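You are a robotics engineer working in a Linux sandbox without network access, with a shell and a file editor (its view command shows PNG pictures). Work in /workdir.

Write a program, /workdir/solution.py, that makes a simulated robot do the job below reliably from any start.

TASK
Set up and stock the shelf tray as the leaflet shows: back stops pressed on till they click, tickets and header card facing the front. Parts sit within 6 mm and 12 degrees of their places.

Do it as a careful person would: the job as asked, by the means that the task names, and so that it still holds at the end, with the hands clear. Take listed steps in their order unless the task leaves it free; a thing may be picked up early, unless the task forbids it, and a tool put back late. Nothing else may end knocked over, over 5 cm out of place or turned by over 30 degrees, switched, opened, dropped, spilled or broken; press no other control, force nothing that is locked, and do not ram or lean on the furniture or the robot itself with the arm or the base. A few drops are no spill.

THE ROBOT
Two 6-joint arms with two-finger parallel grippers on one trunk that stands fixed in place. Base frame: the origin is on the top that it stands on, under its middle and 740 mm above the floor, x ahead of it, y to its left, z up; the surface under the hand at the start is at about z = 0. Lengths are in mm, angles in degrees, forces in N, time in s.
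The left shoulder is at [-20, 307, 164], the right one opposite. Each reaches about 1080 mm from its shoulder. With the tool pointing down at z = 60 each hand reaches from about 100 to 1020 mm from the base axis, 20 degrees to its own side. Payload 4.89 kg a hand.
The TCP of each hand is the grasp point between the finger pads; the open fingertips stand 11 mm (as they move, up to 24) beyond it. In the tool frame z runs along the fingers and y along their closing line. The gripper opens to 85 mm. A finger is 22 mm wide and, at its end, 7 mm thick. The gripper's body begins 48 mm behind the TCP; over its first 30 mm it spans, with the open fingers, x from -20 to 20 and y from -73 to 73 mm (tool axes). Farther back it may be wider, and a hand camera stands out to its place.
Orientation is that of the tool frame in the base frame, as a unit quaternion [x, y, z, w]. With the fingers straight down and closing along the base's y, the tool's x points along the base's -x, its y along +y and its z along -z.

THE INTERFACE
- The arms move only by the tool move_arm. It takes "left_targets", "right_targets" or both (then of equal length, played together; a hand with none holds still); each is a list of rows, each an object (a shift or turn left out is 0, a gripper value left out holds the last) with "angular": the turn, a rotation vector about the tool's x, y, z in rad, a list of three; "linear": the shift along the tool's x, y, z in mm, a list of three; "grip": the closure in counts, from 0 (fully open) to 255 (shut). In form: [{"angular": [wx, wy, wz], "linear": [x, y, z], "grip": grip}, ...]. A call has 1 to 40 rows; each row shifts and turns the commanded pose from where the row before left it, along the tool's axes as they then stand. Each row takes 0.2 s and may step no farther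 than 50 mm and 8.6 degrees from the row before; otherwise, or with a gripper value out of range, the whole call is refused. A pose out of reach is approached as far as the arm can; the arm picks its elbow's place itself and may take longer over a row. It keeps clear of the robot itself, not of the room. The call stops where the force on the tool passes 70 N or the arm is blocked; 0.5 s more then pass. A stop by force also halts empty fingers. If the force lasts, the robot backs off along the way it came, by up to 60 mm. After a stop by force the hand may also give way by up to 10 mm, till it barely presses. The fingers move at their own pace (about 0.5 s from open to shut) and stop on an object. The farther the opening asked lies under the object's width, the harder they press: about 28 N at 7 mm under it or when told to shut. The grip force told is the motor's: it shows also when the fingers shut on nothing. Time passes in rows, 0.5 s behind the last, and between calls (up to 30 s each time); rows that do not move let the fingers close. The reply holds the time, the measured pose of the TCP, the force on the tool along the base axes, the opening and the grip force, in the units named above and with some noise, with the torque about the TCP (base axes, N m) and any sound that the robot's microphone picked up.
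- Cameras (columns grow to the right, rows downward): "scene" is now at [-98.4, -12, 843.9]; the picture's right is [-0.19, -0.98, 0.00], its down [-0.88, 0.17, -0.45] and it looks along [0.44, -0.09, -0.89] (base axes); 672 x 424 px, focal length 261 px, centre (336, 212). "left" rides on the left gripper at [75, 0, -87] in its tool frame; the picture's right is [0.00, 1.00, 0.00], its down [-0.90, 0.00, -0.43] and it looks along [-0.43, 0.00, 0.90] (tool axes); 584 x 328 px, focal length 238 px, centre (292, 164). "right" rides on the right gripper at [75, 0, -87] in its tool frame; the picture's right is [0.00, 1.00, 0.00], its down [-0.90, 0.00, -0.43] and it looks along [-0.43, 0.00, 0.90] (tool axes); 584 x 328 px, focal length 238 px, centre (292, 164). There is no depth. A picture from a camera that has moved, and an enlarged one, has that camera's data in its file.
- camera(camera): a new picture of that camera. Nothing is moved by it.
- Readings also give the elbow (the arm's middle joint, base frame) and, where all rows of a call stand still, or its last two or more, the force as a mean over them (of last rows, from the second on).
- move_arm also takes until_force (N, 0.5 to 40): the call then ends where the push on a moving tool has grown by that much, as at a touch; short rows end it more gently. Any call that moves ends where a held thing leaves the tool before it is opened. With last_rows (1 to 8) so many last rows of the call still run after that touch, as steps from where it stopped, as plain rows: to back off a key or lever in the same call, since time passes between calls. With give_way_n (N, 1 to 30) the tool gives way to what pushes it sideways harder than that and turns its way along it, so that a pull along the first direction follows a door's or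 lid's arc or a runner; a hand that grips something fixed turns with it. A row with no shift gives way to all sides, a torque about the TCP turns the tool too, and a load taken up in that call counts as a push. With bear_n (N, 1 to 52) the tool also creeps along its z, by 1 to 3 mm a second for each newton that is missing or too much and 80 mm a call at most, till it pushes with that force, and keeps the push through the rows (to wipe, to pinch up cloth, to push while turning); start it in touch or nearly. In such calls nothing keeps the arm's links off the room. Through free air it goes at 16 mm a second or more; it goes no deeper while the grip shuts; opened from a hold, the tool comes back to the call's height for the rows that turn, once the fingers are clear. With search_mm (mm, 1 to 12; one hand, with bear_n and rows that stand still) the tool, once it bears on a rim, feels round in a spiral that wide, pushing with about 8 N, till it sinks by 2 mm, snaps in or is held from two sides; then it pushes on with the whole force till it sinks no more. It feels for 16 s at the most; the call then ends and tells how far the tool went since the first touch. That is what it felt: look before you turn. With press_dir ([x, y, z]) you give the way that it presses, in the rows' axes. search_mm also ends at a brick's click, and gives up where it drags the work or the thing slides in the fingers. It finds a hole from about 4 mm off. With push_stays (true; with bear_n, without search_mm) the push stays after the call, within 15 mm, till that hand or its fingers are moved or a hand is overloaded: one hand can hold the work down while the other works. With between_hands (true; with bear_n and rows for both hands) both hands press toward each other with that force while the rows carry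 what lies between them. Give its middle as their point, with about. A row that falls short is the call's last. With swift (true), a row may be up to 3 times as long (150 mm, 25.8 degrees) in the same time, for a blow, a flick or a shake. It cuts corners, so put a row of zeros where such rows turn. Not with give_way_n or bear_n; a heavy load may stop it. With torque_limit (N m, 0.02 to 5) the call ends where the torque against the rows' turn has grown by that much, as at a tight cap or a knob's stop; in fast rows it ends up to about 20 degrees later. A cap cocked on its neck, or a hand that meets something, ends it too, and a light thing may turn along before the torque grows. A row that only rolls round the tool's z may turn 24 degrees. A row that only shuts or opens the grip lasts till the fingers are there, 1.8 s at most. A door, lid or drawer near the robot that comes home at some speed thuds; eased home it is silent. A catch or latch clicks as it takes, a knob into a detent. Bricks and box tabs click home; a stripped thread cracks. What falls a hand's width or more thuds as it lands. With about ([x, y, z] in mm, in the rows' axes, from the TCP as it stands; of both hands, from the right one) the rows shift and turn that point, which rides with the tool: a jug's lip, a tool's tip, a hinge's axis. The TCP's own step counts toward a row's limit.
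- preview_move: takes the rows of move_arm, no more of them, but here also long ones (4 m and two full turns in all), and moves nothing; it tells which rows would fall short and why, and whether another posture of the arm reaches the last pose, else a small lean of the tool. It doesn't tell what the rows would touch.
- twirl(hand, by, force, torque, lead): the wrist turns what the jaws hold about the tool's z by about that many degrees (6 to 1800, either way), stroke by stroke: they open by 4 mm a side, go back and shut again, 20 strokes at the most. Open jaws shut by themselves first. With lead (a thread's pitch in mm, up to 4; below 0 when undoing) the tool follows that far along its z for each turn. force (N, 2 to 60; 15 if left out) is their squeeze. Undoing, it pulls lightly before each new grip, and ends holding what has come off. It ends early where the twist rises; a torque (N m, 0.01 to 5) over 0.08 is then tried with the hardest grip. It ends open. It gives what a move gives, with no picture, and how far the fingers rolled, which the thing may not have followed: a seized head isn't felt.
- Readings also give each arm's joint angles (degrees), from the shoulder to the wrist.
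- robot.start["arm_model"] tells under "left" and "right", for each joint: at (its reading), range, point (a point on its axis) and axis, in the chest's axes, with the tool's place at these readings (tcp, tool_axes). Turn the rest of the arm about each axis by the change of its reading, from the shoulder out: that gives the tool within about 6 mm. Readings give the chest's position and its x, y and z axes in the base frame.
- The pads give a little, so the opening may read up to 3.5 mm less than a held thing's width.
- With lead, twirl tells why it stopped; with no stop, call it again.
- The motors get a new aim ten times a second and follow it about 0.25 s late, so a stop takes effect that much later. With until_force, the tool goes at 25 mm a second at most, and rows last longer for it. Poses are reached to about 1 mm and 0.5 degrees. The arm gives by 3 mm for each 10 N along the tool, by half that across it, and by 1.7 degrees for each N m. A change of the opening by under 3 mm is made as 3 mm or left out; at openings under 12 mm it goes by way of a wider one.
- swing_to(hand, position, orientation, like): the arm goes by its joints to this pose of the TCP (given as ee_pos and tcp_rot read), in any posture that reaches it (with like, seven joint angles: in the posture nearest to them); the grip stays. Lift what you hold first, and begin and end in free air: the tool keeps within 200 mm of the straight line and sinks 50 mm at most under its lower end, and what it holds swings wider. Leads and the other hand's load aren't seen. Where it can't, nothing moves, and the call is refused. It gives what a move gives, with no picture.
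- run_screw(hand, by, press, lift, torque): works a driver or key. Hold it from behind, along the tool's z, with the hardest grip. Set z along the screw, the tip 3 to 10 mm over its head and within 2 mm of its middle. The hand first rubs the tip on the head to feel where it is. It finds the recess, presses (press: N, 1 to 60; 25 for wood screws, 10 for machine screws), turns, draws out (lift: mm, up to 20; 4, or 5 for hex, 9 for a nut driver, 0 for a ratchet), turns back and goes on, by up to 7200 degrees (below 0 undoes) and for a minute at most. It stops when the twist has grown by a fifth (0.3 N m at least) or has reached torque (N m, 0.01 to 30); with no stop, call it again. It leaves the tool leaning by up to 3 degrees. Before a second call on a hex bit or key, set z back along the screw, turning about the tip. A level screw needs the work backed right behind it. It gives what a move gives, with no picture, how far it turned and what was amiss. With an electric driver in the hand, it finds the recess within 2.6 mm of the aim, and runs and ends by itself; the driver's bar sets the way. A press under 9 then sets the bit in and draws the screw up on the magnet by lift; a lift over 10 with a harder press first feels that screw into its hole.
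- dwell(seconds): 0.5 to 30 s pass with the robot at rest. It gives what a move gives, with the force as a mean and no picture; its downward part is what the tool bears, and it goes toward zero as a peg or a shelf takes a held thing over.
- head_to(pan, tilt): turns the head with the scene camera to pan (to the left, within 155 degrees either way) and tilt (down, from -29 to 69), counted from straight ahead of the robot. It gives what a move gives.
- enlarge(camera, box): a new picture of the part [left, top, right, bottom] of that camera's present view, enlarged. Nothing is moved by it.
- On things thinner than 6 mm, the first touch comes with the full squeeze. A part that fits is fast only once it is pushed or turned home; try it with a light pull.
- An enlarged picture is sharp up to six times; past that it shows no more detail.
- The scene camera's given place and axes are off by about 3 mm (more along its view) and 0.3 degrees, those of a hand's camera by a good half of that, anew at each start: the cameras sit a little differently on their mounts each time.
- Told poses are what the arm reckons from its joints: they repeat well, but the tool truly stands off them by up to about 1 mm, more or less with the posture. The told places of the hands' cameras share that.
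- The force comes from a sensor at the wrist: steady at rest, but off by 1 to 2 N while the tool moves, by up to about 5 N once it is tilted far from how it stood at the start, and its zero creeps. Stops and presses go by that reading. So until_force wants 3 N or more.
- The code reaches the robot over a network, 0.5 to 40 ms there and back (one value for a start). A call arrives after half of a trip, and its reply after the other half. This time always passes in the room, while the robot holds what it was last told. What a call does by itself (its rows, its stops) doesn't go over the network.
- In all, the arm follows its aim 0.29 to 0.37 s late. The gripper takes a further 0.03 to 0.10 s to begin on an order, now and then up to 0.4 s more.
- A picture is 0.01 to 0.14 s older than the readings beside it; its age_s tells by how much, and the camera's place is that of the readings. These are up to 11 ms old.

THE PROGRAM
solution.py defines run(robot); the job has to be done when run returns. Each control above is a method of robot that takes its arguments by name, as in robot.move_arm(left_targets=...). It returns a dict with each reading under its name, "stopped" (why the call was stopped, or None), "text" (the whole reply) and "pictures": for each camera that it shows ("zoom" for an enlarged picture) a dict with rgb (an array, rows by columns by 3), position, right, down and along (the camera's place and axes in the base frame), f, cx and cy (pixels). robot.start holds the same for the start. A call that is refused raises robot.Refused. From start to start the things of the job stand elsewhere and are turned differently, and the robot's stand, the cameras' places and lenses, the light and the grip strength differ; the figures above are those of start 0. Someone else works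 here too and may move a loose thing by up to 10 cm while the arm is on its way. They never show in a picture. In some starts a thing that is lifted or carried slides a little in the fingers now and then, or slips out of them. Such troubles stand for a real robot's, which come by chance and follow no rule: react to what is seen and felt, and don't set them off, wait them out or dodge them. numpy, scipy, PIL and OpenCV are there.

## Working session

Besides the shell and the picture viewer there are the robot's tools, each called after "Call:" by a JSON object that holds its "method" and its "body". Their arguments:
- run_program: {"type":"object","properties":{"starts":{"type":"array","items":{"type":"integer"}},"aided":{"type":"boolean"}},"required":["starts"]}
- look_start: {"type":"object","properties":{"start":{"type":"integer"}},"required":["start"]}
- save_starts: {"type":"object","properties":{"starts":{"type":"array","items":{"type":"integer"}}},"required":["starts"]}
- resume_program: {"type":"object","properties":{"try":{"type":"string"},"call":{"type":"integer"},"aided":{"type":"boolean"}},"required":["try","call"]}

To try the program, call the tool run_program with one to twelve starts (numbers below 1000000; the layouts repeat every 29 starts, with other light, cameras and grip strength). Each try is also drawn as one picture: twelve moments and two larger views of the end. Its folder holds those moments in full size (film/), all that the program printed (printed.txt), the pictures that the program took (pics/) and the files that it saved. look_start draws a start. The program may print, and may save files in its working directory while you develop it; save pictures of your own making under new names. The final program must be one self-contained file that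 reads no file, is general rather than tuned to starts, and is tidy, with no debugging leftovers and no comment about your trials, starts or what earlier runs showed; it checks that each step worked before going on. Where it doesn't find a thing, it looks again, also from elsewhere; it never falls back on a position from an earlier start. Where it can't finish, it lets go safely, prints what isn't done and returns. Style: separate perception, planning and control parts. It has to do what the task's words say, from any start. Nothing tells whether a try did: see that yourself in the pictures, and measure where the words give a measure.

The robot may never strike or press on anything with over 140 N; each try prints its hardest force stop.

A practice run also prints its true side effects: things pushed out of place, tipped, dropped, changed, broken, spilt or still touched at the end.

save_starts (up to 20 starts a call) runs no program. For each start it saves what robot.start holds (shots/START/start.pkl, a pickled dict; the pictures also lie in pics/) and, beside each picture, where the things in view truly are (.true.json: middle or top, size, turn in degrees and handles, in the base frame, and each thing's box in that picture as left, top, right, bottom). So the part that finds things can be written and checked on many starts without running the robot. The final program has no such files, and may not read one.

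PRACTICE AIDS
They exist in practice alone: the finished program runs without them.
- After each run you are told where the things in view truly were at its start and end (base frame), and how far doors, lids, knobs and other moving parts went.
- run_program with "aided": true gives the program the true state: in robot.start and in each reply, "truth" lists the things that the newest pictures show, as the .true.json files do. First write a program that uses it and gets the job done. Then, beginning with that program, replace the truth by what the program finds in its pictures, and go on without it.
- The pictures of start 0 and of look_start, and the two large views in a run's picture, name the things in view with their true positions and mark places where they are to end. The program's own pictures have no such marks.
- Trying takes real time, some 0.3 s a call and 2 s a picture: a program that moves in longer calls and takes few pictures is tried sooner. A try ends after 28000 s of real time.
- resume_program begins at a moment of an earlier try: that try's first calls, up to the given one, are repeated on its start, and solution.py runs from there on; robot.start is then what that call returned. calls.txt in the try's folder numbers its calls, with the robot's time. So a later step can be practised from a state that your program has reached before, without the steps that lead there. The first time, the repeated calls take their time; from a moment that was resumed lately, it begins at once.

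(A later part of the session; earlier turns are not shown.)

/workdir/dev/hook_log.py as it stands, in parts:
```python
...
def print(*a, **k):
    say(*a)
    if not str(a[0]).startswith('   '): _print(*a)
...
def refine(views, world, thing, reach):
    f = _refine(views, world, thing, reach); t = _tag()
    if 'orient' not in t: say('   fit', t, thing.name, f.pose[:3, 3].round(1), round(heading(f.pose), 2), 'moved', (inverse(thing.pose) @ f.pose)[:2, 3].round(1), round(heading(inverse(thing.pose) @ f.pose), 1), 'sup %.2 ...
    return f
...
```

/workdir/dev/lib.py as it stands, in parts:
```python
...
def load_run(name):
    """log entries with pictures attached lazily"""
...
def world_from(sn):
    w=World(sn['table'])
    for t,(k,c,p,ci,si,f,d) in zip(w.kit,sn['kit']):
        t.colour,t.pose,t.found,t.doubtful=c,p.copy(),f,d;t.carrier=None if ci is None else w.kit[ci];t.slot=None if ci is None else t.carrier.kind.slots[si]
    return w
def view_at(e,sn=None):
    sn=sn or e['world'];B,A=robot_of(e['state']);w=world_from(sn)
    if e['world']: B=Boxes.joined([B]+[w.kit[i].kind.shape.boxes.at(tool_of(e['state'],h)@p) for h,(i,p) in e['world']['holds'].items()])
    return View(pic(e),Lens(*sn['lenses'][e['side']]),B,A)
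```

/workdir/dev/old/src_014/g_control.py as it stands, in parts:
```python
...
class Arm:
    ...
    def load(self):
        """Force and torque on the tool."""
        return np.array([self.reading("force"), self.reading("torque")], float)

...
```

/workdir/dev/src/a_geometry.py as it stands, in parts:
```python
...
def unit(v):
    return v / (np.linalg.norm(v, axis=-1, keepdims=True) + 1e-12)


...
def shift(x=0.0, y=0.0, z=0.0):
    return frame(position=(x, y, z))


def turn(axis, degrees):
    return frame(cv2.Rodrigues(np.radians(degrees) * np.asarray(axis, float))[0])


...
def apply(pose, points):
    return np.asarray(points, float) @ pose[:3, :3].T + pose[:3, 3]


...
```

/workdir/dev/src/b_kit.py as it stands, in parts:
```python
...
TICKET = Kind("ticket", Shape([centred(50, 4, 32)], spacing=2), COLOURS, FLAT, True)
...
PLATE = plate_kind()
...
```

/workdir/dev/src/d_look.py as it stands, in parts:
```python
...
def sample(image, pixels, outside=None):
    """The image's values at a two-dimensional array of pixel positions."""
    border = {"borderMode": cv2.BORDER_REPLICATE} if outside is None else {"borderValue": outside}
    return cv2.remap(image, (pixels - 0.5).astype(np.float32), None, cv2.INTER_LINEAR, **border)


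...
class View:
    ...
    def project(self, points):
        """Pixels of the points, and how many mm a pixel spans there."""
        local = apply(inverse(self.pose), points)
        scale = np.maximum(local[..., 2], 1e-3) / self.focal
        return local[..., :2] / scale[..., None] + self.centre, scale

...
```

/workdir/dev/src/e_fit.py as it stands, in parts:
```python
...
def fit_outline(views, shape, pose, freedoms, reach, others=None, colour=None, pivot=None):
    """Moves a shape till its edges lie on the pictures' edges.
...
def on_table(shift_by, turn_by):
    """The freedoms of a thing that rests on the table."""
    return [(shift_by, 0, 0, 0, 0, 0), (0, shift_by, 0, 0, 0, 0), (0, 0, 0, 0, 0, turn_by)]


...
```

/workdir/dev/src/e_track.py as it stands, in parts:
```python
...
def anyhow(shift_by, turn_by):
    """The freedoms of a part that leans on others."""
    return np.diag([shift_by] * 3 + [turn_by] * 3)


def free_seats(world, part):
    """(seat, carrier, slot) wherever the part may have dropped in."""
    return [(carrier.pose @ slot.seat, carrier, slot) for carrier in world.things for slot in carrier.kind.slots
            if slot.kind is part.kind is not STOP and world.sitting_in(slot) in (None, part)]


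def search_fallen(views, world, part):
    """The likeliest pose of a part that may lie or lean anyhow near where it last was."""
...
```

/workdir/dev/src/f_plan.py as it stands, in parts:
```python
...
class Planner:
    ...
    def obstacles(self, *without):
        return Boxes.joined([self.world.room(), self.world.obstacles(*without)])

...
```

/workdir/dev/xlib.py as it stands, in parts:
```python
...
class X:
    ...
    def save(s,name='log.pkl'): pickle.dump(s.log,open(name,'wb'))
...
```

```bash
cd /workdir/dev; cat src/h_job.py; cat lib.py feas.py d1.py hook_drop.py
```

```text
# =====================================================================================
# THE JOB
# =====================================================================================

class Rig:
    """The arms and cameras in the room: gets about and keeps the world up to date."""

    def __init__(self, robot):
        readings = dict(robot.start)
        self.arms = {side: Arm(robot, side, readings) for side in SIDES}
        self.cameras = Cameras(robot, self.arms)
        self.world, self.barred = None, []

    def planner(self):
        return Planner(self.world, {side: arm.posture for side, arm in self.arms.items()}, self.barred)

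    def follow(self, arm, legs, gap=None):
        """Goes along a route; an end that the arm doesn't get to is not tried again."""
        try:
            arm.follow(legs, gap)
        except Setback:
            if legs and "left the tool" not in arm.readings["text"]:
                self.barred.append((arm.side, legs[-1][-1]))
            raise

    def travel(self, side, tool, rests=None, gap=None):
        """Brings a hand to a pose, and first the other arm to a rest; with no rests, that arm stays."""
        arm, idle, planner = self.arms[side], self.arms[other(side)], self.planner()
        goal = Posture.reaching(side, tool)
        if rests is None:
            rests = planner.rests_beside([goal], arm.hand)
        for rest in sorted(rests, key=lambda rest: abs(rest.joints[0] - idle.posture.joints[0])) or [idle.posture]:
            there = np.abs(rest.joints - idle.posture.joints).max() < 3
            aside = [] if there else planner.route(idle.posture, rest, idle.hand, arm.posture, arm.hand)
            legs = None if aside is None else planner.route(arm.posture, goal, arm.hand, rest, idle.hand)
            if legs is not None:
                self.follow(idle, aside)
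                self.follow(arm, legs, gap)
                return
        self.barred.append((side, tool))
        raise Setback(f"there is no way for the {side} arm")

    def look_from(self, side, point, height, turns, around=None):
        """Pictures of a point by a hand's camera, with the hand turned in these ways as far as it can be."""
        planner, views = self.planner(), []
        postures = filter(None, (planner.outlook(side, point, height, degrees) for degrees in turns))
        now = self.arms[side].posture.joints[5]
        for posture in sorted(postures, key=lambda posture: -posture.joints[5] * now):
            with contextlib.suppress(Setback):
                self.travel(side, posture.tool, gap=OPEN)
                views.append(self.cameras.take(side, around))
        return views

    def scene_views(self):
        tiles = [Boxes.spanning((x - 220, x + 220, y - 250, y + 250, 0, 0)) for x in (150, 550) for y in (-450, 0, 450)]
        return [self.cameras.take("scene")] + [self.cameras.take("scene", tile.corners()) for tile in tiles]

    def survey(self):
        """Looks from on high without panning a shoulder, then from nearer by, and finds all things."""
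        views = []
        for side, arm in self.arms.items():
            arm.move_by(80 * Z)
            for roll in sorted((-120, 0, 120), key=lambda roll: -roll * arm.posture.joints[5]):
                arm.follow([[p.tool for p in swing(arm.posture, upright(side, arm.posture.joints[0], roll))]])
                views.append(self.cameras.take(side))
        views = self.scene_views() + views
        self.world = World(table_spans(views))
        take_stock(views, self.world)
        for side in SIDES:
            outward = 1 if side == "left" else -1
            middle = self.world.table[1].mean()
            for x, y, turns in ((430, 120, (0,)), (400, 400, (0,)), (180, 300, (180,))):
                views += self.look_from(side, (x, middle + outward * y), 400, turns)
        self.world = World(table_spans(views))
        take_stock(views, self.world)
        self.hunt(views)

    def hunt(self, views):
        """Looks from ever new places for what is missing on the table."""
        (near, _), (right, left) = self.world.table
        places = [(x, y) for y in np.linspace(right + 250, left - 250, 4) for x in (near + 180, 500)]
        for (x, y), degrees in zip(places + places, itertools.cycle((90, 270, 180))):
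            if all(thing.kind is STOCK_BOX for thing in self.world.missing):
                return
            side = "left" if y > 0 else "right"
            views += self.look_from(side, (x, y), 300, [degrees]) or self.look_from(other(side), (x, y), 300, [degrees])
            take_stock(views, self.world)

    def calibrate(self, side):
        """Learns how a hand's camera sits, from pictures of the plate with the hand turned."""
        plate = self.world.plate
        views = (self.look_from(side, plate.position, 230, (0, 180)) + self.look_from(side, plate.position, 130, (90, 270)))
        result = calibrate(views, plate.pose, self.world.obstacles(plate))
        if result:
            self.cameras.lenses[side].error, pose = result
            self.world.move(plate, pose)
        return views if result else []

    def find_again(self, thing):
        """Looks for a thing that is not where it was thought to be, first round that place."""
        world, place = self.world, thing.position
        world.lose(thing)
        views = []
        for side in sorted(SIDES, key=lambda side: np.linalg.norm(base_of(side) - place)):
            views = views or self.look_from(side, place, 260, (0, 120, 240))
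        views.append(self.cameras.take("scene", Boxes.spanning(centred(500, 500, 0)).at(shift(*place)).corners()))
        take_stock(views, world)
        self.hunt(views)

    def measure(self, views, thing, reach):
        """Brings a thing's pose up to date; tells whether the views bear it out."""
        fit = refine(views, self.world, thing, reach)
        if fit.support > 0.3:
            self.world.move(thing, fit.pose)
        return fit.support > 0.3


# Where a part is tried in its slot, along and across, from where that seems to be.
TRIALS = ((1.2, 0), (-1.2, 0), (2.4, 0), (-2.4, 0), (0, 1.5), (0, -1.5), (1.2, 1.5), (-1.2, 1.5), (1.2, -1.5), (-1.2, -1.5),
          (3.6, 0), (-3.6, 0))


class Job(Rig):
    """Carries the parts to their places, step by step."""

    def size_up(self, carry):
        """From over the part, measures it and its neighbours, and sees that the hand can still come down."""
        part, pick, world = carry.part, carry.pick, self.world
        base = part.carrier or part
        views = [self.cameras.take(pick.side)]
        for thing in world.things:
            if thing is not part and not thing.carrier and thing.kind.shape.size.max() < 400 and \
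                    thing.boxes.distance(part.position[None])[0] < 110:
                self.measure(views, thing, 6)
        views = [self.cameras.take(pick.side, part.boxes.grown(18).corners())]
        seen = self.measure(views, part, 7) and presence(views, world, part)
        if not seen or seen.share < 0.2 and seen.looks > 0.05:
            self.find_again(base)
            raise Setback(f"the {part.name} wasn't where it had been")
        if not self.planner().reach(pick.side, part, part.pose, pick.grasp, pick.grasp.opening):
            self.barred.append((pick.side, pick.tool))
            raise Setback(f"there is no room for the fingers at the {part.name}")

    def pick(self, carry):
        arm, part, grasp = self.arms[carry.pick.side], carry.part, carry.pick.grasp
        way = way_out(carry.pick.tool)
        self.travel(arm.side, along(way, 90) @ carry.pick.tool, carry.pick.rests, grasp.opening)
        self.size_up(carry)
        tool = part.pose @ grasp.tool
        growth = (fingertip(grasp.width) - fingertip(grasp.opening)) * -(tool[:3, 2] @ way)
        met = arm.feel(along(way, (growth + 8) if grasp.low else 0) @ tool, way, 6)
        if grasp.low and not met:
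            touched = arm.feel(along(way, -growth - 3) @ tool, way, 4, 1.5)
            arm.go(along(way, growth + 0.6) @ arm.aim if touched else tool)
        if met:
            raise Setback(f"the fingers met something beside the {part.name}")
        arm.take_hold(part, grasp)
        part.carrier, part.slot, part.found = None, None, False
        arm.move_by(30 * way, 8)

    def touch(self, arm, seated, rim, offset):
        """Lowers the part from over the rim, at an offset from its slot; tells how far short of the seat it ends."""
        tool = seated @ shift(*offset) @ inverse(arm.hold.pose)
        arm.feel(shift(z=-4) @ tool, Z, 5, 1.5)
        return (arm.tool - tool)[2, 3]

    def lower(self, arm, spot):
        """Feels the part into its slot. It may have slid down in the fingers, which a touch on the rim tells."""
        rim = spot.slot.rim if spot.slot else 0
        near = 3 if arm.hold.part.kind is STOP else 1.6

        def attempt(offset, above):
            arm.go(shift(z=above - (arm.aim - spot.pose @ inverse(arm.hold.pose))[2, 3]) @ arm.aim, 8)
            return self.touch(arm, spot.pose, rim, offset)

        arm.feel(shift(z=rim + 22) @ spot.pose @ inverse(arm.hold.pose), Z, 6)
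        arm.settle()
        short = self.touch(arm, spot.pose, rim, (0, 0))
        print("   short", round(short, 1))
        if short < near or not rim:
            return short
        slid = max(attempt((0, -3.8), short + rim + 2) - rim, 0)
        print("   slid", round(slid, 1))
        for offset in ((0, 0),) * int(short - slid < near) + TRIALS:
            short = attempt(offset, slid + rim + 2.5)
            print("   short", offset, round(short, 1))
            if short - slid < near:
                return short
        raise Setback(f"the {arm.hold.part.name} didn't go into its slot")

    def put(self, carry):
        arm, part, spot, world = self.arms[carry.put.side], carry.part, carry.spot, self.world
        over = shift(z=TRAVEL_HEIGHT + 2 - arm.hand.at(carry.put.tool).corners()[..., 2].min())
        self.travel(arm.side, over @ carry.put.tool, carry.put.rests)
        if spot.carrier:
            seat = inverse(spot.carrier.pose) @ spot.pose
            if not self.measure([self.cameras.take(arm.side)], spot.carrier, 5):
                raise Setback(f"the {spot.carrier.name} wasn't where it had been")
            spot.pose = spot.carrier.pose @ seat
        self.lower(arm, spot)
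        if part.kind is STOP and spot.carrier:
            arm.clicked = False
            arm.feel(shift(z=-14) @ arm.aim, Z, 36, 1.0)
            print("   clicked", arm.clicked)
            arm.play([arm.aim])
        arm.let_go()
        vars(part).update(vars(spot), found=True)
        arm.move_by(80 * Z, 15)
        views = [self.cameras.take(arm.side)]
        refine(views, world, part, 3), presence(views, world, part)

    def hand_over(self, carry):
        giver, taker, part, grasp = self.arms[carry.pick.side], self.arms[carry.put.side], carry.part, carry.put.grasp
        self.travel(giver.side, carry.meeting @ inverse(giver.hold.pose))
        part.pose = giver.tool @ giver.hold.pose
        tool = part.pose @ grasp.tool
        self.travel(taker.side, tool @ shift(z=-120), [], grasp.opening)
        self.cameras.take(taker.side)
        self.cameras.take(giver.side)
        if taker.feel(tool, -tool[:3, 2], 6):
            raise Setback(f"the fingers met something beside the {part.name}")
        taker.take_hold(part, grasp)
        giver.let_go()
        giver.go(giver.aim @ shift(z=-120))

    def do_step(self, slots):
        for _ in range(4 + 4 * len(slots)):
            empty = [slot for slot in slots if not self.world.sitting_in(slot)]
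            if not empty:
                return True
            carry = self.planner().next_carry(empty)
            if not carry:
                return False
            try:
                self.pick(carry)
                if carry.meeting is not None:
                    self.hand_over(carry)
                self.put(carry)
            except Setback as setback:
                self.recover(carry, setback)
        return False

    def recover(self, carry, setback):
        print("SETBACK", setback)
        for arm in self.arms.values():
            if arm.hold:
                raise setback
        arm = self.arms[carry.pick.side]
        arm.set_gap(carry.pick.grasp.opening)
        arm.move_by(60 * Z)
        if not carry.part.found:
            for side in SIDES:
                self.look_from(side, carry.part.position, 180, (0, 120, 240))
            raise setback

    def run(self):
        self.survey()
        for side in SIDES:
            self.calibrate(side)
        for part in self.world.kit:
            part.doubtful = False
        for _, slots in itertools.groupby(PLATE.slots, lambda slot: slot.kind):
            if not self.do_step(list(slots)):
                break


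def run(robot):
    Job(robot).run()
import glob,os
_D=os.path.dirname(os.path.abspath(__file__))
exec(compile(''.join(open(f).read() for f in sorted(glob.glob(_D+'/src/*.py'))),'solution','exec'))
import pickle,json,time,sys
def start(s): return pickle.load(open(f'{_D}/../shots/{s}/start.pkl','rb'))
def truth(s):
    return json.load(open(f'{_D}/../shots/{s}/pics/000_scene.true.json'))['things']
def tool_of(r,h): return frame(Rotation.from_quat(r[h+'_tcp_rot']).as_matrix(),r[h+'_ee_pos'])
def joints_of(r,h): return np.delete(r[h+'_joint angles'],2)
from PIL import Image
def load_run(name):
    """log entries with pictures attached lazily"""
    d=f'{_D}/../runs/{name}'; R=pickle.load(open(d+'/log.pkl','rb'))
    files=sorted(f for f in glob.glob(d+'/pics/*.png') if not os.path.basename(f).startswith('000_'))
    P=[e for e in R['log'] if 'pic' in e]
    if len(files)==len(P):
        for e,f in zip(P,files): e['file']=f
    else:
        for e,f in zip(P,files): e['file']=f
        print('picture count differs',len(files),len(P))
    R['pics']=P
    return R
def pic(e):
    p=dict(e['pic']); p['rgb']=np.array(Image.open(e['file']).convert('RGB')); return p
def robot_of(st):
    P=[Posture(h,joints_of(st,h)) for h in SIDES]
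    return Boxes.joined([MAST_FOOT]+[gripper(round(st[h+'_finger_gap'])).at(tool_of(st,h)) for h in SIDES]), Balls.joined([MAST]+[p.links for p in P])
NAMES={'back stop':(STOP,'orange'),'lane divider':(DIVIDER,'grey'),'front fence':(FENCE,'grey'),'mini liner carton':(CARTON,'purple'),'cotton swab carton':(CARTON,'green'),'fabric plaster carton':(CARTON,'red'),'header card':(HEADER,'teal'),**{c+' price ticket':(TICKET,c) for c in COLOURS},
 'shelf tray plate':(PLATE,'grey'),'shelf tray leaflet':(LEAFLET,'grey'),'ticket card box':(STOCK_BOX,'yellow'),'card holder':(HOLDERS[0],'wood'),'divider holder':(HOLDERS[1],'wood'),'fence holder':(HOLDERS[2],'wood'),'ticket holder':(HOLDERS[3],'wood')}
def true_pose(t):
    T=shift(*t['centre'])@turn(Z,t['yaw'])@turn(X,t['tilt'])
    if NAMES[t['name']][0] in (PLATE,LEAFLET,STOCK_BOX)+HOLDERS: T[2,3]=0
    return T
def merged(lists):
    th=[]
    for t in (t for l in lists for t in l):
        if t['name'] in NAMES and not any(u['name']==t['name'] and np.linalg.norm(np.array(u['centre'])-t['centre'])<20 for u in th): th.append(t)
    return th
def compare(world,th,quiet=False):
    out=[];worst=0
    for t in th:
        k,c=NAMES[t['name']];T=true_pose(t)
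        m=min((x for x in world.things if x.kind is k and x.colour==c),key=lambda x:np.linalg.norm(x.pose[:3,3]-T[:3,3]),default=None)
        if m is None: out.append(f'MISS {c} {k.name}');continue
        d=np.linalg.norm(m.pose[:3,3]-T[:3,3]); a=min(difference(m.pose@turn(Z,f),T)[1] for f in ((0,) if k in (PLATE,LEAFLET) else (0,180)))
        if d>5 or a>5 or not quiet: out.append(f"{'BAD ' if d>8 or a>8 else ''}{m.name.replace(' ','_')}:{d:.0f}/{a:.0f}")
    return ' '.join(out)
def draw(view,things,scale=1):
    im=cv2.resize(view.rgb,None,fx=scale,fy=scale,interpolation=cv2.INTER_CUBIC).copy()
    for t in things:
        for body in t.kind.shape.bodies:
            for a,b,_,_ in convex_edges(body):
                p,s=view.project(apply(t.pose,[a,b]))
                if s.min()>0.02 and np.abs(p).max()<5000: cv2.line(im,tuple((p[0]*scale*4-2).astype(int)),tuple((p[1]*scale*4-2).astype(int)),(0,255,255),1,cv2.LINE_AA,2)
    return im
def views_of(R,entries,errors=False):
    L={c:Lens(0.25 if c=='scene' else 1.0,R['errors'][c] if errors else np.zeros(6)) for c in ('scene','left','right')}
    for e in R['pics']:
        if e['pic']['f']<345 and ('survey' in e['tag'] or 'calib' in e['tag']): View(pic(e),L[e['side']],*robot_of(e['state'])).balance()
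    return [View(pic(e),L[e['side']],*robot_of(e['state'])) for e in entries]
PAL=dict(table=(90,60,40),wood=(230,170,60),grey=(220,220,220),orange=(255,110,0),red=(255,0,40),purple=(160,60,255),green=(0,220,0),teal=(0,200,220),yellow=(255,255,0))
def classes(v): return sum(v.member([c])[...,None]*np.array(PAL[c]) for c in PAINTS).astype(np.uint8)
def world_from(sn):
    w=World(sn['table'])
    for t,(k,c,p,ci,si,f,d) in zip(w.kit,sn['kit']):
        t.colour,t.pose,t.found,t.doubtful=c,p.copy(),f,d;t.carrier=None if ci is None else w.kit[ci];t.slot=None if ci is None else t.carrier.kind.slots[si]
    return w
def view_at(e,sn=None):
    sn=sn or e['world'];B,A=robot_of(e['state']);w=world_from(sn)
    if e['world']: B=Boxes.joined([B]+[w.kit[i].kind.shape.boxes.at(tool_of(e['state'],h)@p) for h,(i,p) in e['world']['holds'].items()])
    return View(pic(e),Lens(*sn['lenses'][e['side']]),B,A)
from lib import *
def table_of(s):
    st=start(s);v=View(st['pictures']['scene'],Lens(),*robot_of(st));v.balance();return table_spans([v])
def world_of(s):
    th=merged([json.load(open(f'/workdir/shots/{s}/pics/000_{c}.true.json'))['things'] for c in ('scene','left','right')])
    t=table_of(s); left=round((t[1,1]-700)/50)*50+700 if t[1,1]<880 else 900
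    if left<t[1,0]+1380: left=min(900,round((t[1,0]+1400)/50)*50)
    w=World(np.array([(-50,850),(left-1400,left)],float))
    for t in th:
        k,c=NAMES[t['name']];T=true_pose(t)
        if k in (PLATE,LEAFLET,STOP,CARTON): w.move(next(x for x in w.missing if x.kind is k and x.colour==c),T)
    for H in HOLDERS:
        k=H.slots[0].kind;ts=[t for t in th if NAMES[t['name']][0] is k];h=next(x for x in w.kit if x.kind is H)
        if not ts: continue
        c=np.mean([t['centre'] for t in ts],0) if len(ts)==len(H.slots) else next((t['centre'] for t in ts if 'green' in t['name']),ts[0]['centre'])
        w.move(h,shift(*c[:2])@turn(Z,ts[0]['yaw']));left=list(k.colours)
        if len(ts)<len(H.slots):
            st=start(s);V=[View(st['pictures'][c],Lens(),*robot_of(st)) for c in ('scene','left','right')];[v.balance() for v in V];best=[]
            for q in H.slots:
                w.move(h,true_pose(ts[0])@inverse(q.seat))
                if all(min(np.linalg.norm(r.position-t['centre']) for r in w.riders(h))<8 for t in ts):
                    f=presence(V,w,h);best.append((f.share*f.looks-9*(h.boxes.clearance(w.obstacles(h,*w.riders(h)))<0),h.pose))
            w.move(h,max(best,key=lambda b:b[0])[1])
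        for r in w.riders(h):
            t=min(ts,key=lambda t:np.linalg.norm(r.position-t['centre']));r.doubtful=False
            r.colour=NAMES[t['name']][1] if np.linalg.norm(r.position-t['centre'])<10 else None
        for r in w.riders(h):
            r.colour=r.colour or next((c for c in k.colours if all(x.colour!=c for x in w.riders(h))),k.colours[0])
    return w
if __name__=='__main__':
  for s in eval(sys.argv[1]):
    w=world_of(s);st=start(s);now={h:upright(h,Posture(h,joints_of(st,h)).joints[0]) for h in SIDES};out=[];t0=time.time()
    P=Planner(w,now);head=f"{s} wall{w.table[1,1]:.0f} {[np.round(P.pans[h]).astype(int).tolist() for h in SIDES]}"
    for kind,slots in itertools.groupby(PLATE.slots,lambda q:q.kind):
        slots=list(slots);txt=''
        for n in range(12):
            empty=[q for q in slots if not w.sitting_in(q) and any(p.kind is kind and p.colour==q.colour for p in w.loose_parts)]
            if not empty: break
            P=Planner(w,now);cy=P.next_carry(empty)
            if cy is None:
                slot=empty[0];p=next(p for p in w.loose_parts if p.kind is kind and p.colour==slot.colour);txt+=f'FAIL({p.name}@{p.position[:2].round()})';p.pose,p.carrier,p.slot=w.plate.pose@slot.seat,w.plate,slot;continue
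            p=cy.part;a,b=(Posture.reaching(r.side,shift(z=40)@r.tool) for r in (cy.pick,cy.put))
            r=cy.meeting is not None or next((r for r in (P.route(a,b,loaded(p,cy.pick.grasp),q,OPEN_HAND,p) for q in cy.put.rests) if r),None)
            txt+=f"{cy.pick.side[0]}{'H' if cy.meeting is not None else ''}{cy.cost:.0f}"+('!' if r is None else '+' if r is not True and len(r)>3 else '')+('' if cy.spot.carrier is w.plate else '>')
            now[b.side]=b;now[other(b.side)]=min(cy.put.rests,key=lambda q:abs(q.joints[0]-now[q.side].joints[0]))
            vars(p).update(vars(cy.spot))
        out.append(txt)
    print(head,' '.join(out),f'{time.time()-t0:.0f}s',flush=True)
from lib import *
np.set_printoptions(linewidth=200,suppress=True)
ims=[]
for s in eval(sys.argv[1]):
    R=load_run(f'019_start{s}')
    for ev in pickle.load(open(f'/workdir/runs/019_start{s}/events.pkl','rb')):
        t=ev['truth'];A=[e for e in R['pics'] if ev['n0']<e['n']<=ev['n1']];B=[e for e in R['pics'] if ev['n1']<e['n']<=ev['n2']]
        if len(sys.argv)>2 and not eval(sys.argv[2]): continue
        w=world_from(A[0]['world']);p=w.kit[ev['part']];VA=[view_at(e) for e in A];VB=[view_at(e) for e in B];t0=time.time()
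        f=search_fallen(VA,w,p);p.pose=f.pose;d1=np.linalg.norm(p.position-t['centre'])
        g=fit_fallen(VB,w,p);p.pose=g.pose;p.found=True;ok=orient_by_print(VB,w,p) if p.kind in PRINTS else ''
        d=p.position-t['centre'];tilt=np.degrees(np.arccos(np.clip(p.pose[2,2],-1,1)))
        print(s,p.name,len(A),len(B),'%.2f/%.2f'%(f.share,f.looks),'d1 %.0f'%d1,'d',d.round(1),'tilt %.0f/%d'%(tilt,t['tilt']),'yaw %.0f'%((heading(p.pose)-t['yaw']+90)%360-90),'sup %.2f'%g.support,p.slot is not None,ok,'%.0fs'%(time.time()-t0),'BAD' if np.linalg.norm(d)>3 or abs(tilt-t['tilt'])>4 else '',flush=True)
        if t['tilt']>8 or np.linalg.norm(d)>3: ims+=[cv2.resize(draw(v,[p]),(400,225)) for v in (VB+VA)[:2]]
ims+=[np.zeros((225,400,3),np.uint8)]*(-len(ims)%4)
if ims: Image.fromarray(np.vstack([np.hstack(ims[i:i+4]) for i in range(0,len(ims),4)])).save(f'/tmp/s{eval(sys.argv[1])[0]}.png')

NAMES={'back stop':(STOP,'orange'),'lane divider':(DIVIDER,'grey'),'front fence':(FENCE,'grey'),'mini liner carton':(CARTON,'purple'),'cotton swab carton':(CARTON,'green'),'fabric plaster carton':(CARTON,'red'),'header card':(HEADER,'teal'),**{c+' price ticket':(TICKET,c) for c in COLOURS}}
def MAIN(job):
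    job.survey()
    for side in SIDES: job.calibrate(side)
    w=job.world;spy=job.arms['left'].robot;rng=np.random.default_rng(int(abs(spy.start['left_ee_pos'][0])*10))
    parts=list(w.loose_parts)
    for p in parts: p.doubtful=False
    order=[p for k,n in ((TICKET,2),(DIVIDER,1),(FENCE,1),(CARTON,2),(STOP,1),(HEADER,1),(TICKET,3),(DIVIDER,4)) for p in ([q for q in parts if q.kind is k][:n] if n<3 else [q for q in parts if q.kind is k][-1:])]
    for p in order:
        try:
            slot=next(q for q in PLATE.slots if q.kind is p.kind and q.colour==p.colour)
            c=job.planner().plan(p,slot,0)
            if not c: continue
            job.pick(c);arm=job.arms[c.pick.side];hold=arm.hold
            legs=job.planner().route(arm.posture,Posture.reaching(arm.side,shift(z=130)@c.put.tool),arm.hand,job.arms[other(arm.side)].posture,OPEN_HAND)
            if not legs: legs=[[arm.aim,shift(z=70)@arm.aim]]
            poses=[arm.aim]
            for leg in legs: poses+=paced([poses[-1]]+leg[1:],40.)
            poses=poses[1:][:rng.integers(3,11)]
            arm.hold=None;arm.play(poses,hold.grasp.width+9);arm.settle()
            p.pose=arm.tool@hold.pose;place=p.position.copy();say('== DROP',w.kit.index(p),p.name,place.round())
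            sides=sorted(SIDES,key=lambda side:side!=arm.side)
            n0=spy.n;views=[]
            for side in sides:
                if len(views)<2: views+=job.look_from(side,place,220,(0,120,240))
            job.cameras.take('scene',Boxes.spanning(centred(400,400,0)).at(shift(*place[:2])).corners())
            others=[q.position for q in w.things if q.kind is p.kind]
            T=[t for e in LOG[n0:] if e['truth'] for t in e['truth'] if NAMES.get(t['name'])==(p.kind,p.colour) and all(np.linalg.norm(t['centre']-o)>14 for o in others)]
            if not T: say('   not seen');continue
            t=min(T,key=lambda t:np.linalg.norm(t['centre'][:2]-place[:2]));say('   truth',t['centre'],t['yaw'],t['tilt']);_print(p.name,t['centre'],t['tilt'])
            pose=shift(*t['centre'])@turn(Z,t['yaw'])@turn(X,t['tilt']);n1=spy.n;views=[]
            p.pose,p.found=pose,True
            for side in sides:
                if len(views)<2: views+=job.look_from(side,p.position,170,(60,180,300),p.boxes.grown(20).corners())
            EVENTS.append(dict(part=w.kit.index(p),place=place,n0=n0,n1=n1,n2=spy.n,truth=t))
            pickle.dump(EVENTS,open('events.pkl','wb'))
        except Setback as e:
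            print('SETBACK',e)
            for arm in job.arms.values():
                arm.hold=None
                with contextlib.suppress(Setback): arm.set_gap(min(arm.gap+8,85));arm.move_by(60*Z)
```

```bash
cd /workdir/dev; cat > d2.py <<'EOF'
from lib import *
np.set_printoptions(linewidth=200,suppress=True)
for s in eval(sys.argv[1]):
    R=load_run(f'019_start{s}')
    for ev in pickle.load(open(f'/workdir/runs/019_start{s}/events.pkl','rb')):
        t=ev['truth'];A=[e for e in R['pics'] if ev['n0']<e['n']<=ev['n1']];B=[e for e in R['pics'] if ev['n1']<e['n']<=ev['n2']]
        w=world_from(A[0]['world']);p=w.kit[ev['part']];VA=[view_at(e) for e in A];t0=time.time()
        if len(sys.argv)>2 and not eval(sys.argv[2]): continue
        H=[v for v in VA if v.lens.trust==1]
        f=search_fallen(VA,w,p)
        out=[]
        for tag,pose in [('C%.2f/%.2f'%(f.share,f.looks),f.pose)]+[('s' if c.kind is not PLATE else 'p',q) for q,c,_ in free_seats(w,p)]:
            g=fit_outline(H,p.kind.shape,pose,anyhow(3,3) if tag[0]=='C' else on_table(3,2),5,w.obstacles(p),(p.colour,))
            d=np.linalg.norm(g.pose[:3,3]-t['centre'])
            out.append(f"{'*' if d<5 else ''}{tag}:{g.support:.2f}/{g.count}")
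        print(s,p.name,t['tilt'],' '.join(out),flush=True)
EOF
(python3 d2.py "[30,35,38]" > /tmp/o1 &  python3 d2.py "[48,50,53]" > /tmp/o2; wait); cat /tmp/o1 /tmp/o2
```

```text
30 purple ticket 0 *C0.98/1.75:0.60/258 p:0.00/45 p:0.00/92 p:0.00/18 *s:0.59/258
30 red ticket 0 *C0.93/1.70:0.51/279 p:0.00/37 p:0.00/43 p:0.00/92 s:0.11/183 *s:0.52/258
30 divider 0 C0.77/0.01:0.04/37 p:0.09/98 p:0.29/37 p:0.20/277 p:0.23/282 *s:0.47/372
30 fence 0 C0.98/0.08:0.05/26 p:0.27/225 *s:0.65/322
30 purple carton 0 *C0.99/1.81:0.70/427 p:0.00/0 p:0.00/0 p:0.00/0
30 green carton 0 *C0.94/2.13:0.54/515 p:0.00/345 p:0.00/225 p:0.00/71
30 header card 92 C1.00/5.01:0.28/602 p:0.00/232 s:0.01/376
30 green ticket 90 *C1.00/4.55:0.61/330 p:0.00/199 p:0.00/189 p:0.00/276 s:0.00/77 s:0.00/126 s:0.00/258
30 divider 0 *C0.85/0.70:0.52/380 p:0.20/121 p:0.25/116 p:0.13/117 p:0.17/169 s:0.56/237 *s:0.51/372
35 green ticket 0 *C0.89/1.69:0.59/248 p:0.00/140 p:0.00/44 p:0.00/92 *s:0.59/248
35 red ticket 0 *C0.91/1.65:0.55/248 p:0.00/92 p:0.00/92 p:0.00/92 s:0.00/185 *s:0.56/248
35 divider 0 *C0.56/0.28:0.67/367 p:0.04/125 p:0.17/153 p:0.16/187 p:0.23/325 *s:0.56/372
35 fence 0 C0.00/0.00:0.00/0 p:0.21/255 *s:0.64/314
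35 green carton 0 *C0.93/2.21:0.48/558 p:0.00/0 p:0.00/0 p:0.00/0
35 header card 2 *C0.94/1.96:0.49/432 p:0.00/0 *s:0.45/458
35 purple ticket 103 *C0.97/4.91:0.64/368 p:0.00/142 p:0.00/116 p:0.00/62 s:0.00/128 s:0.00/143 s:0.01/248
35 divider 0 *C0.91/0.55:0.61/419 p:0.03/66 p:0.18/154 p:0.16/217 p:0.19/230 s:0.53/205 s:0.03/357
38 green ticket 0 *C0.95/0.96:0.47/168 p:0.00/0 p:0.00/0 p:0.00/134 *s:0.65/162
38 red ticket 0 *C0.98/1.35:0.54/181 p:0.00/120 p:0.00/238 p:0.00/245 s:0.00/130 *s:0.56/172
38 divider 90 *C1.00/4.17:0.62/450 p:0.23/381 p:0.24/334 p:0.22/326 p:0.03/127 s:0.00/369
38 fence 7 C0.90/0.05:0.08/64 p:0.38/190 *s:0.64/315
38 purple carton 74 *C0.99/3.25:0.64/558 p:0.00/100 p:0.00/384 p:0.00/416
38 green carton 0 *C0.94/2.15:0.52/515 p:0.00/27 p:0.00/167 p:0.00/359
38 header card 0 *C0.98/1.84:0.55/421 p:0.00/170 *s:0.56/416
38 purple ticket 0 *C0.94/1.57:0.54/277 p:0.00/0 p:0.00/19 p:0.28/49 s:0.00/80 s:0.00/91 *s:0.55/258
38 divider 0 C0.99/0.03:0.95/8 p:0.24/363 p:0.22/309 p:0.21/266 p:0.03/127 s:0.00/374 *s:0.54/381
48 purple ticket 0 *C0.98/1.67:0.63/248 p:0.00/110 p:0.00/96 p:0.00/39 *s:0.64/248
48 red ticket 0 *C0.98/2.49:0.60/360 p:0.00/264 p:0.00/250 p:0.00/184 s:0.06/149 s:0.37/248
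48 divider 0 *C0.83/0.43:0.65/378 p:0.01/91 p:0.20/115 p:0.22/291 p:0.20/322 *s:0.64/372
48 fence 7 C1.00/0.04:0.00/0 p:0.24/300 *s:0.67/291
48 purple carton 0 *C0.98/2.37:0.73/515 p:0.00/325 p:0.00/160 p:0.01/23
48 green carton 0 *C0.92/2.03:0.44/558 p:0.00/65 p:0.00/8 p:0.00/0
48 header card 0 *C0.95/1.90:0.63/418 p:0.00/0 *s:0.59/430
48 divider 0 *C0.84/0.33:0.58/376 p:0.00/0 p:0.00/0 p:0.23/47 p:0.20/236 s:0.70/175 *s:0.59/372
50 green ticket 0 *C0.97/1.59:0.55/254 p:0.00/92 p:0.00/199 p:0.00/276 *s:0.56/258
50 red ticket 0 *C0.96/1.83:0.56/276 p:0.00/0 p:0.00/92 p:0.00/237 s:0.00/215 *s:0.58/258
50 divider 0 C0.99/0.79:0.39/117 p:0.19/368 p:0.14/220 p:0.30/73 p:0.00/0 *s:0.61/372
50 fence 0 C0.98/0.13:0.92/23 p:0.32/262 *s:0.59/315
50 purple carton 0 *C1.00/2.24:0.63/510 p:0.00/186 p:0.00/366 p:0.00/353
50 green carton 90 *C0.97/2.35:0.55/500 p:0.00/0 p:0.00/0 p:0.00/25
50 back stop 96 *C1.00/3.89:0.63/586
50 header card 2 *C0.96/1.86:0.53/444 p:0.00/48 *s:0.52/439
50 purple ticket 110 *C1.00/4.87:0.61/366 p:0.00/0 p:0.00/141 p:0.00/259 s:0.00/221 s:0.00/221 s:0.03/258
50 divider 0 C0.00/0.00:0.00/0 p:0.24/381 p:0.21/369 p:0.21/378 p:0.05/188 s:0.65/119 *s:0.61/340
53 green ticket 0 *C0.91/1.52:0.55/256 p:0.00/87 p:0.00/94 p:0.00/96 *s:0.54/248
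53 red ticket 0 *C0.91/1.70:0.51/276 p:0.00/92 p:0.00/58 p:0.00/0 s:0.00/143 *s:0.49/248
53 divider 0 C0.99/0.12:0.68/24 p:0.19/167 p:0.17/353 p:0.18/315 p:0.12/247 *s:0.59/372
53 fence 0 C0.96/0.04:0.39/10 p:0.30/156 *s:0.63/314
53 purple carton 90 *C0.97/3.26:0.53/558 p:0.00/403 p:0.00/337 p:0.00/244
53 green carton 90 *C0.96/2.64:0.72/444 p:0.00/0 p:0.00/0 p:0.00/0
53 header card 2 *C0.95/2.02:0.61/423 p:0.00/94 *s:0.53/423
53 purple ticket 0 *C0.91/1.57:0.60/260 p:0.00/0 p:0.00/0 p:0.00/0 s:0.00/160 s:0.00/218 *s:0.54/248
53 divider 0 C0.98/0.52:0.38/114 p:0.07/119 p:0.14/207 p:0.19/186 p:0.15/118 s:0.41/193 *s:0.49/372
```

```bash
cd /workdir/dev; cat > faces2.py <<'EOF'
from lib import *
rows=[]
for s in eval(sys.argv[1]):
    R=load_run(f'019_start{s}')
    for ev in pickle.load(open(f'/workdir/runs/019_start{s}/events.pkl','rb')):
        t=ev['truth'];B=[e for e in R['pics'] if ev['n1']<e['n']<=ev['n2']]
        if not B: continue
        w=world_from(B[0]['world']);p=w.kit[ev['part']]
        if p.kind is not TICKET: continue
        VB=[view_at(e) for e in B];p.pose=shift(*t['centre'])@turn(Z,t['yaw'])@turn(X,t['tilt'])
        if t['tilt']>3: continue
        p.pose=refine(VB,w,p,3).pose
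        for v in VB:
            face=p.pose@shift(y=-2)
            c=unit(face[:3,3]-v.eye)@face[:3,1]
            if c<0.15: continue
            xs,zs=np.meshgrid(np.arange(-28,28,0.3),np.arange(19,-12,-0.3))
            im=sample(v.rgb,v.project(apply(face,np.dstack([xs,0*xs,zs])))[0]).copy()
            cv2.putText(im,f'{s} {c:.2f}',(2,100),0,0.4,(255,255,255));rows.append(im)
rows+=[rows[0]*0]*(-len(rows)%6)
Image.fromarray(np.vstack([np.hstack(rows[i:i+6]) for i in range(0,len(rows),6)])).save('/tmp/f.png')
EOF
python3 faces2.py "[30,35,38,48,50,53]"
```

```text
(no output)
```

View /tmp/f.png

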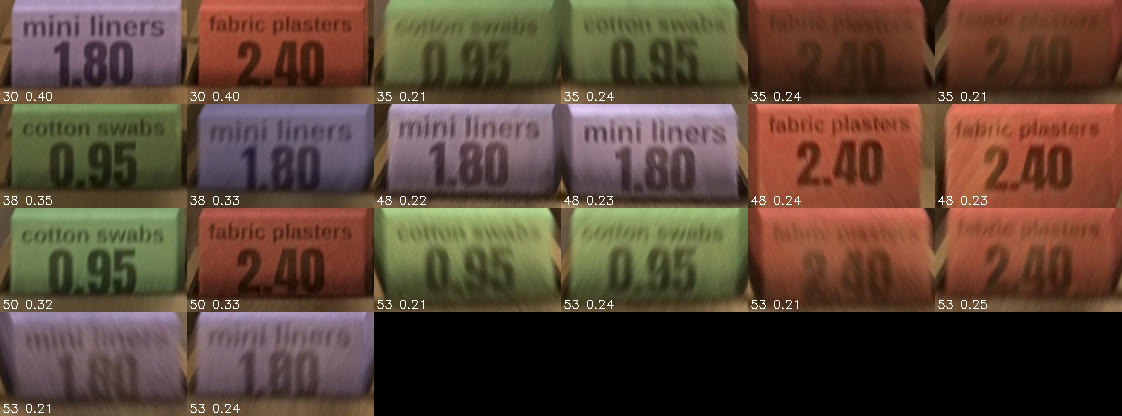

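```bash
cd /workdir/dev; sed -e 's/p.kind is not TICKET/p.kind is not HEADER/; s/np.arange(-28,28,0.3),np.arange(19,-12,-0.3)/np.arange(-105,105,1),np.arange(70,-70,-1)/; s/%6/%5/; s/i+6/i+5/; s/len(rows),6/len(rows),5/' faces2.py > /tmp/f3.py; cp /tmp/f3.py f3.py; python3 f3.py "[30,35,38,48,50,53]"
```

```text
(no output)
```

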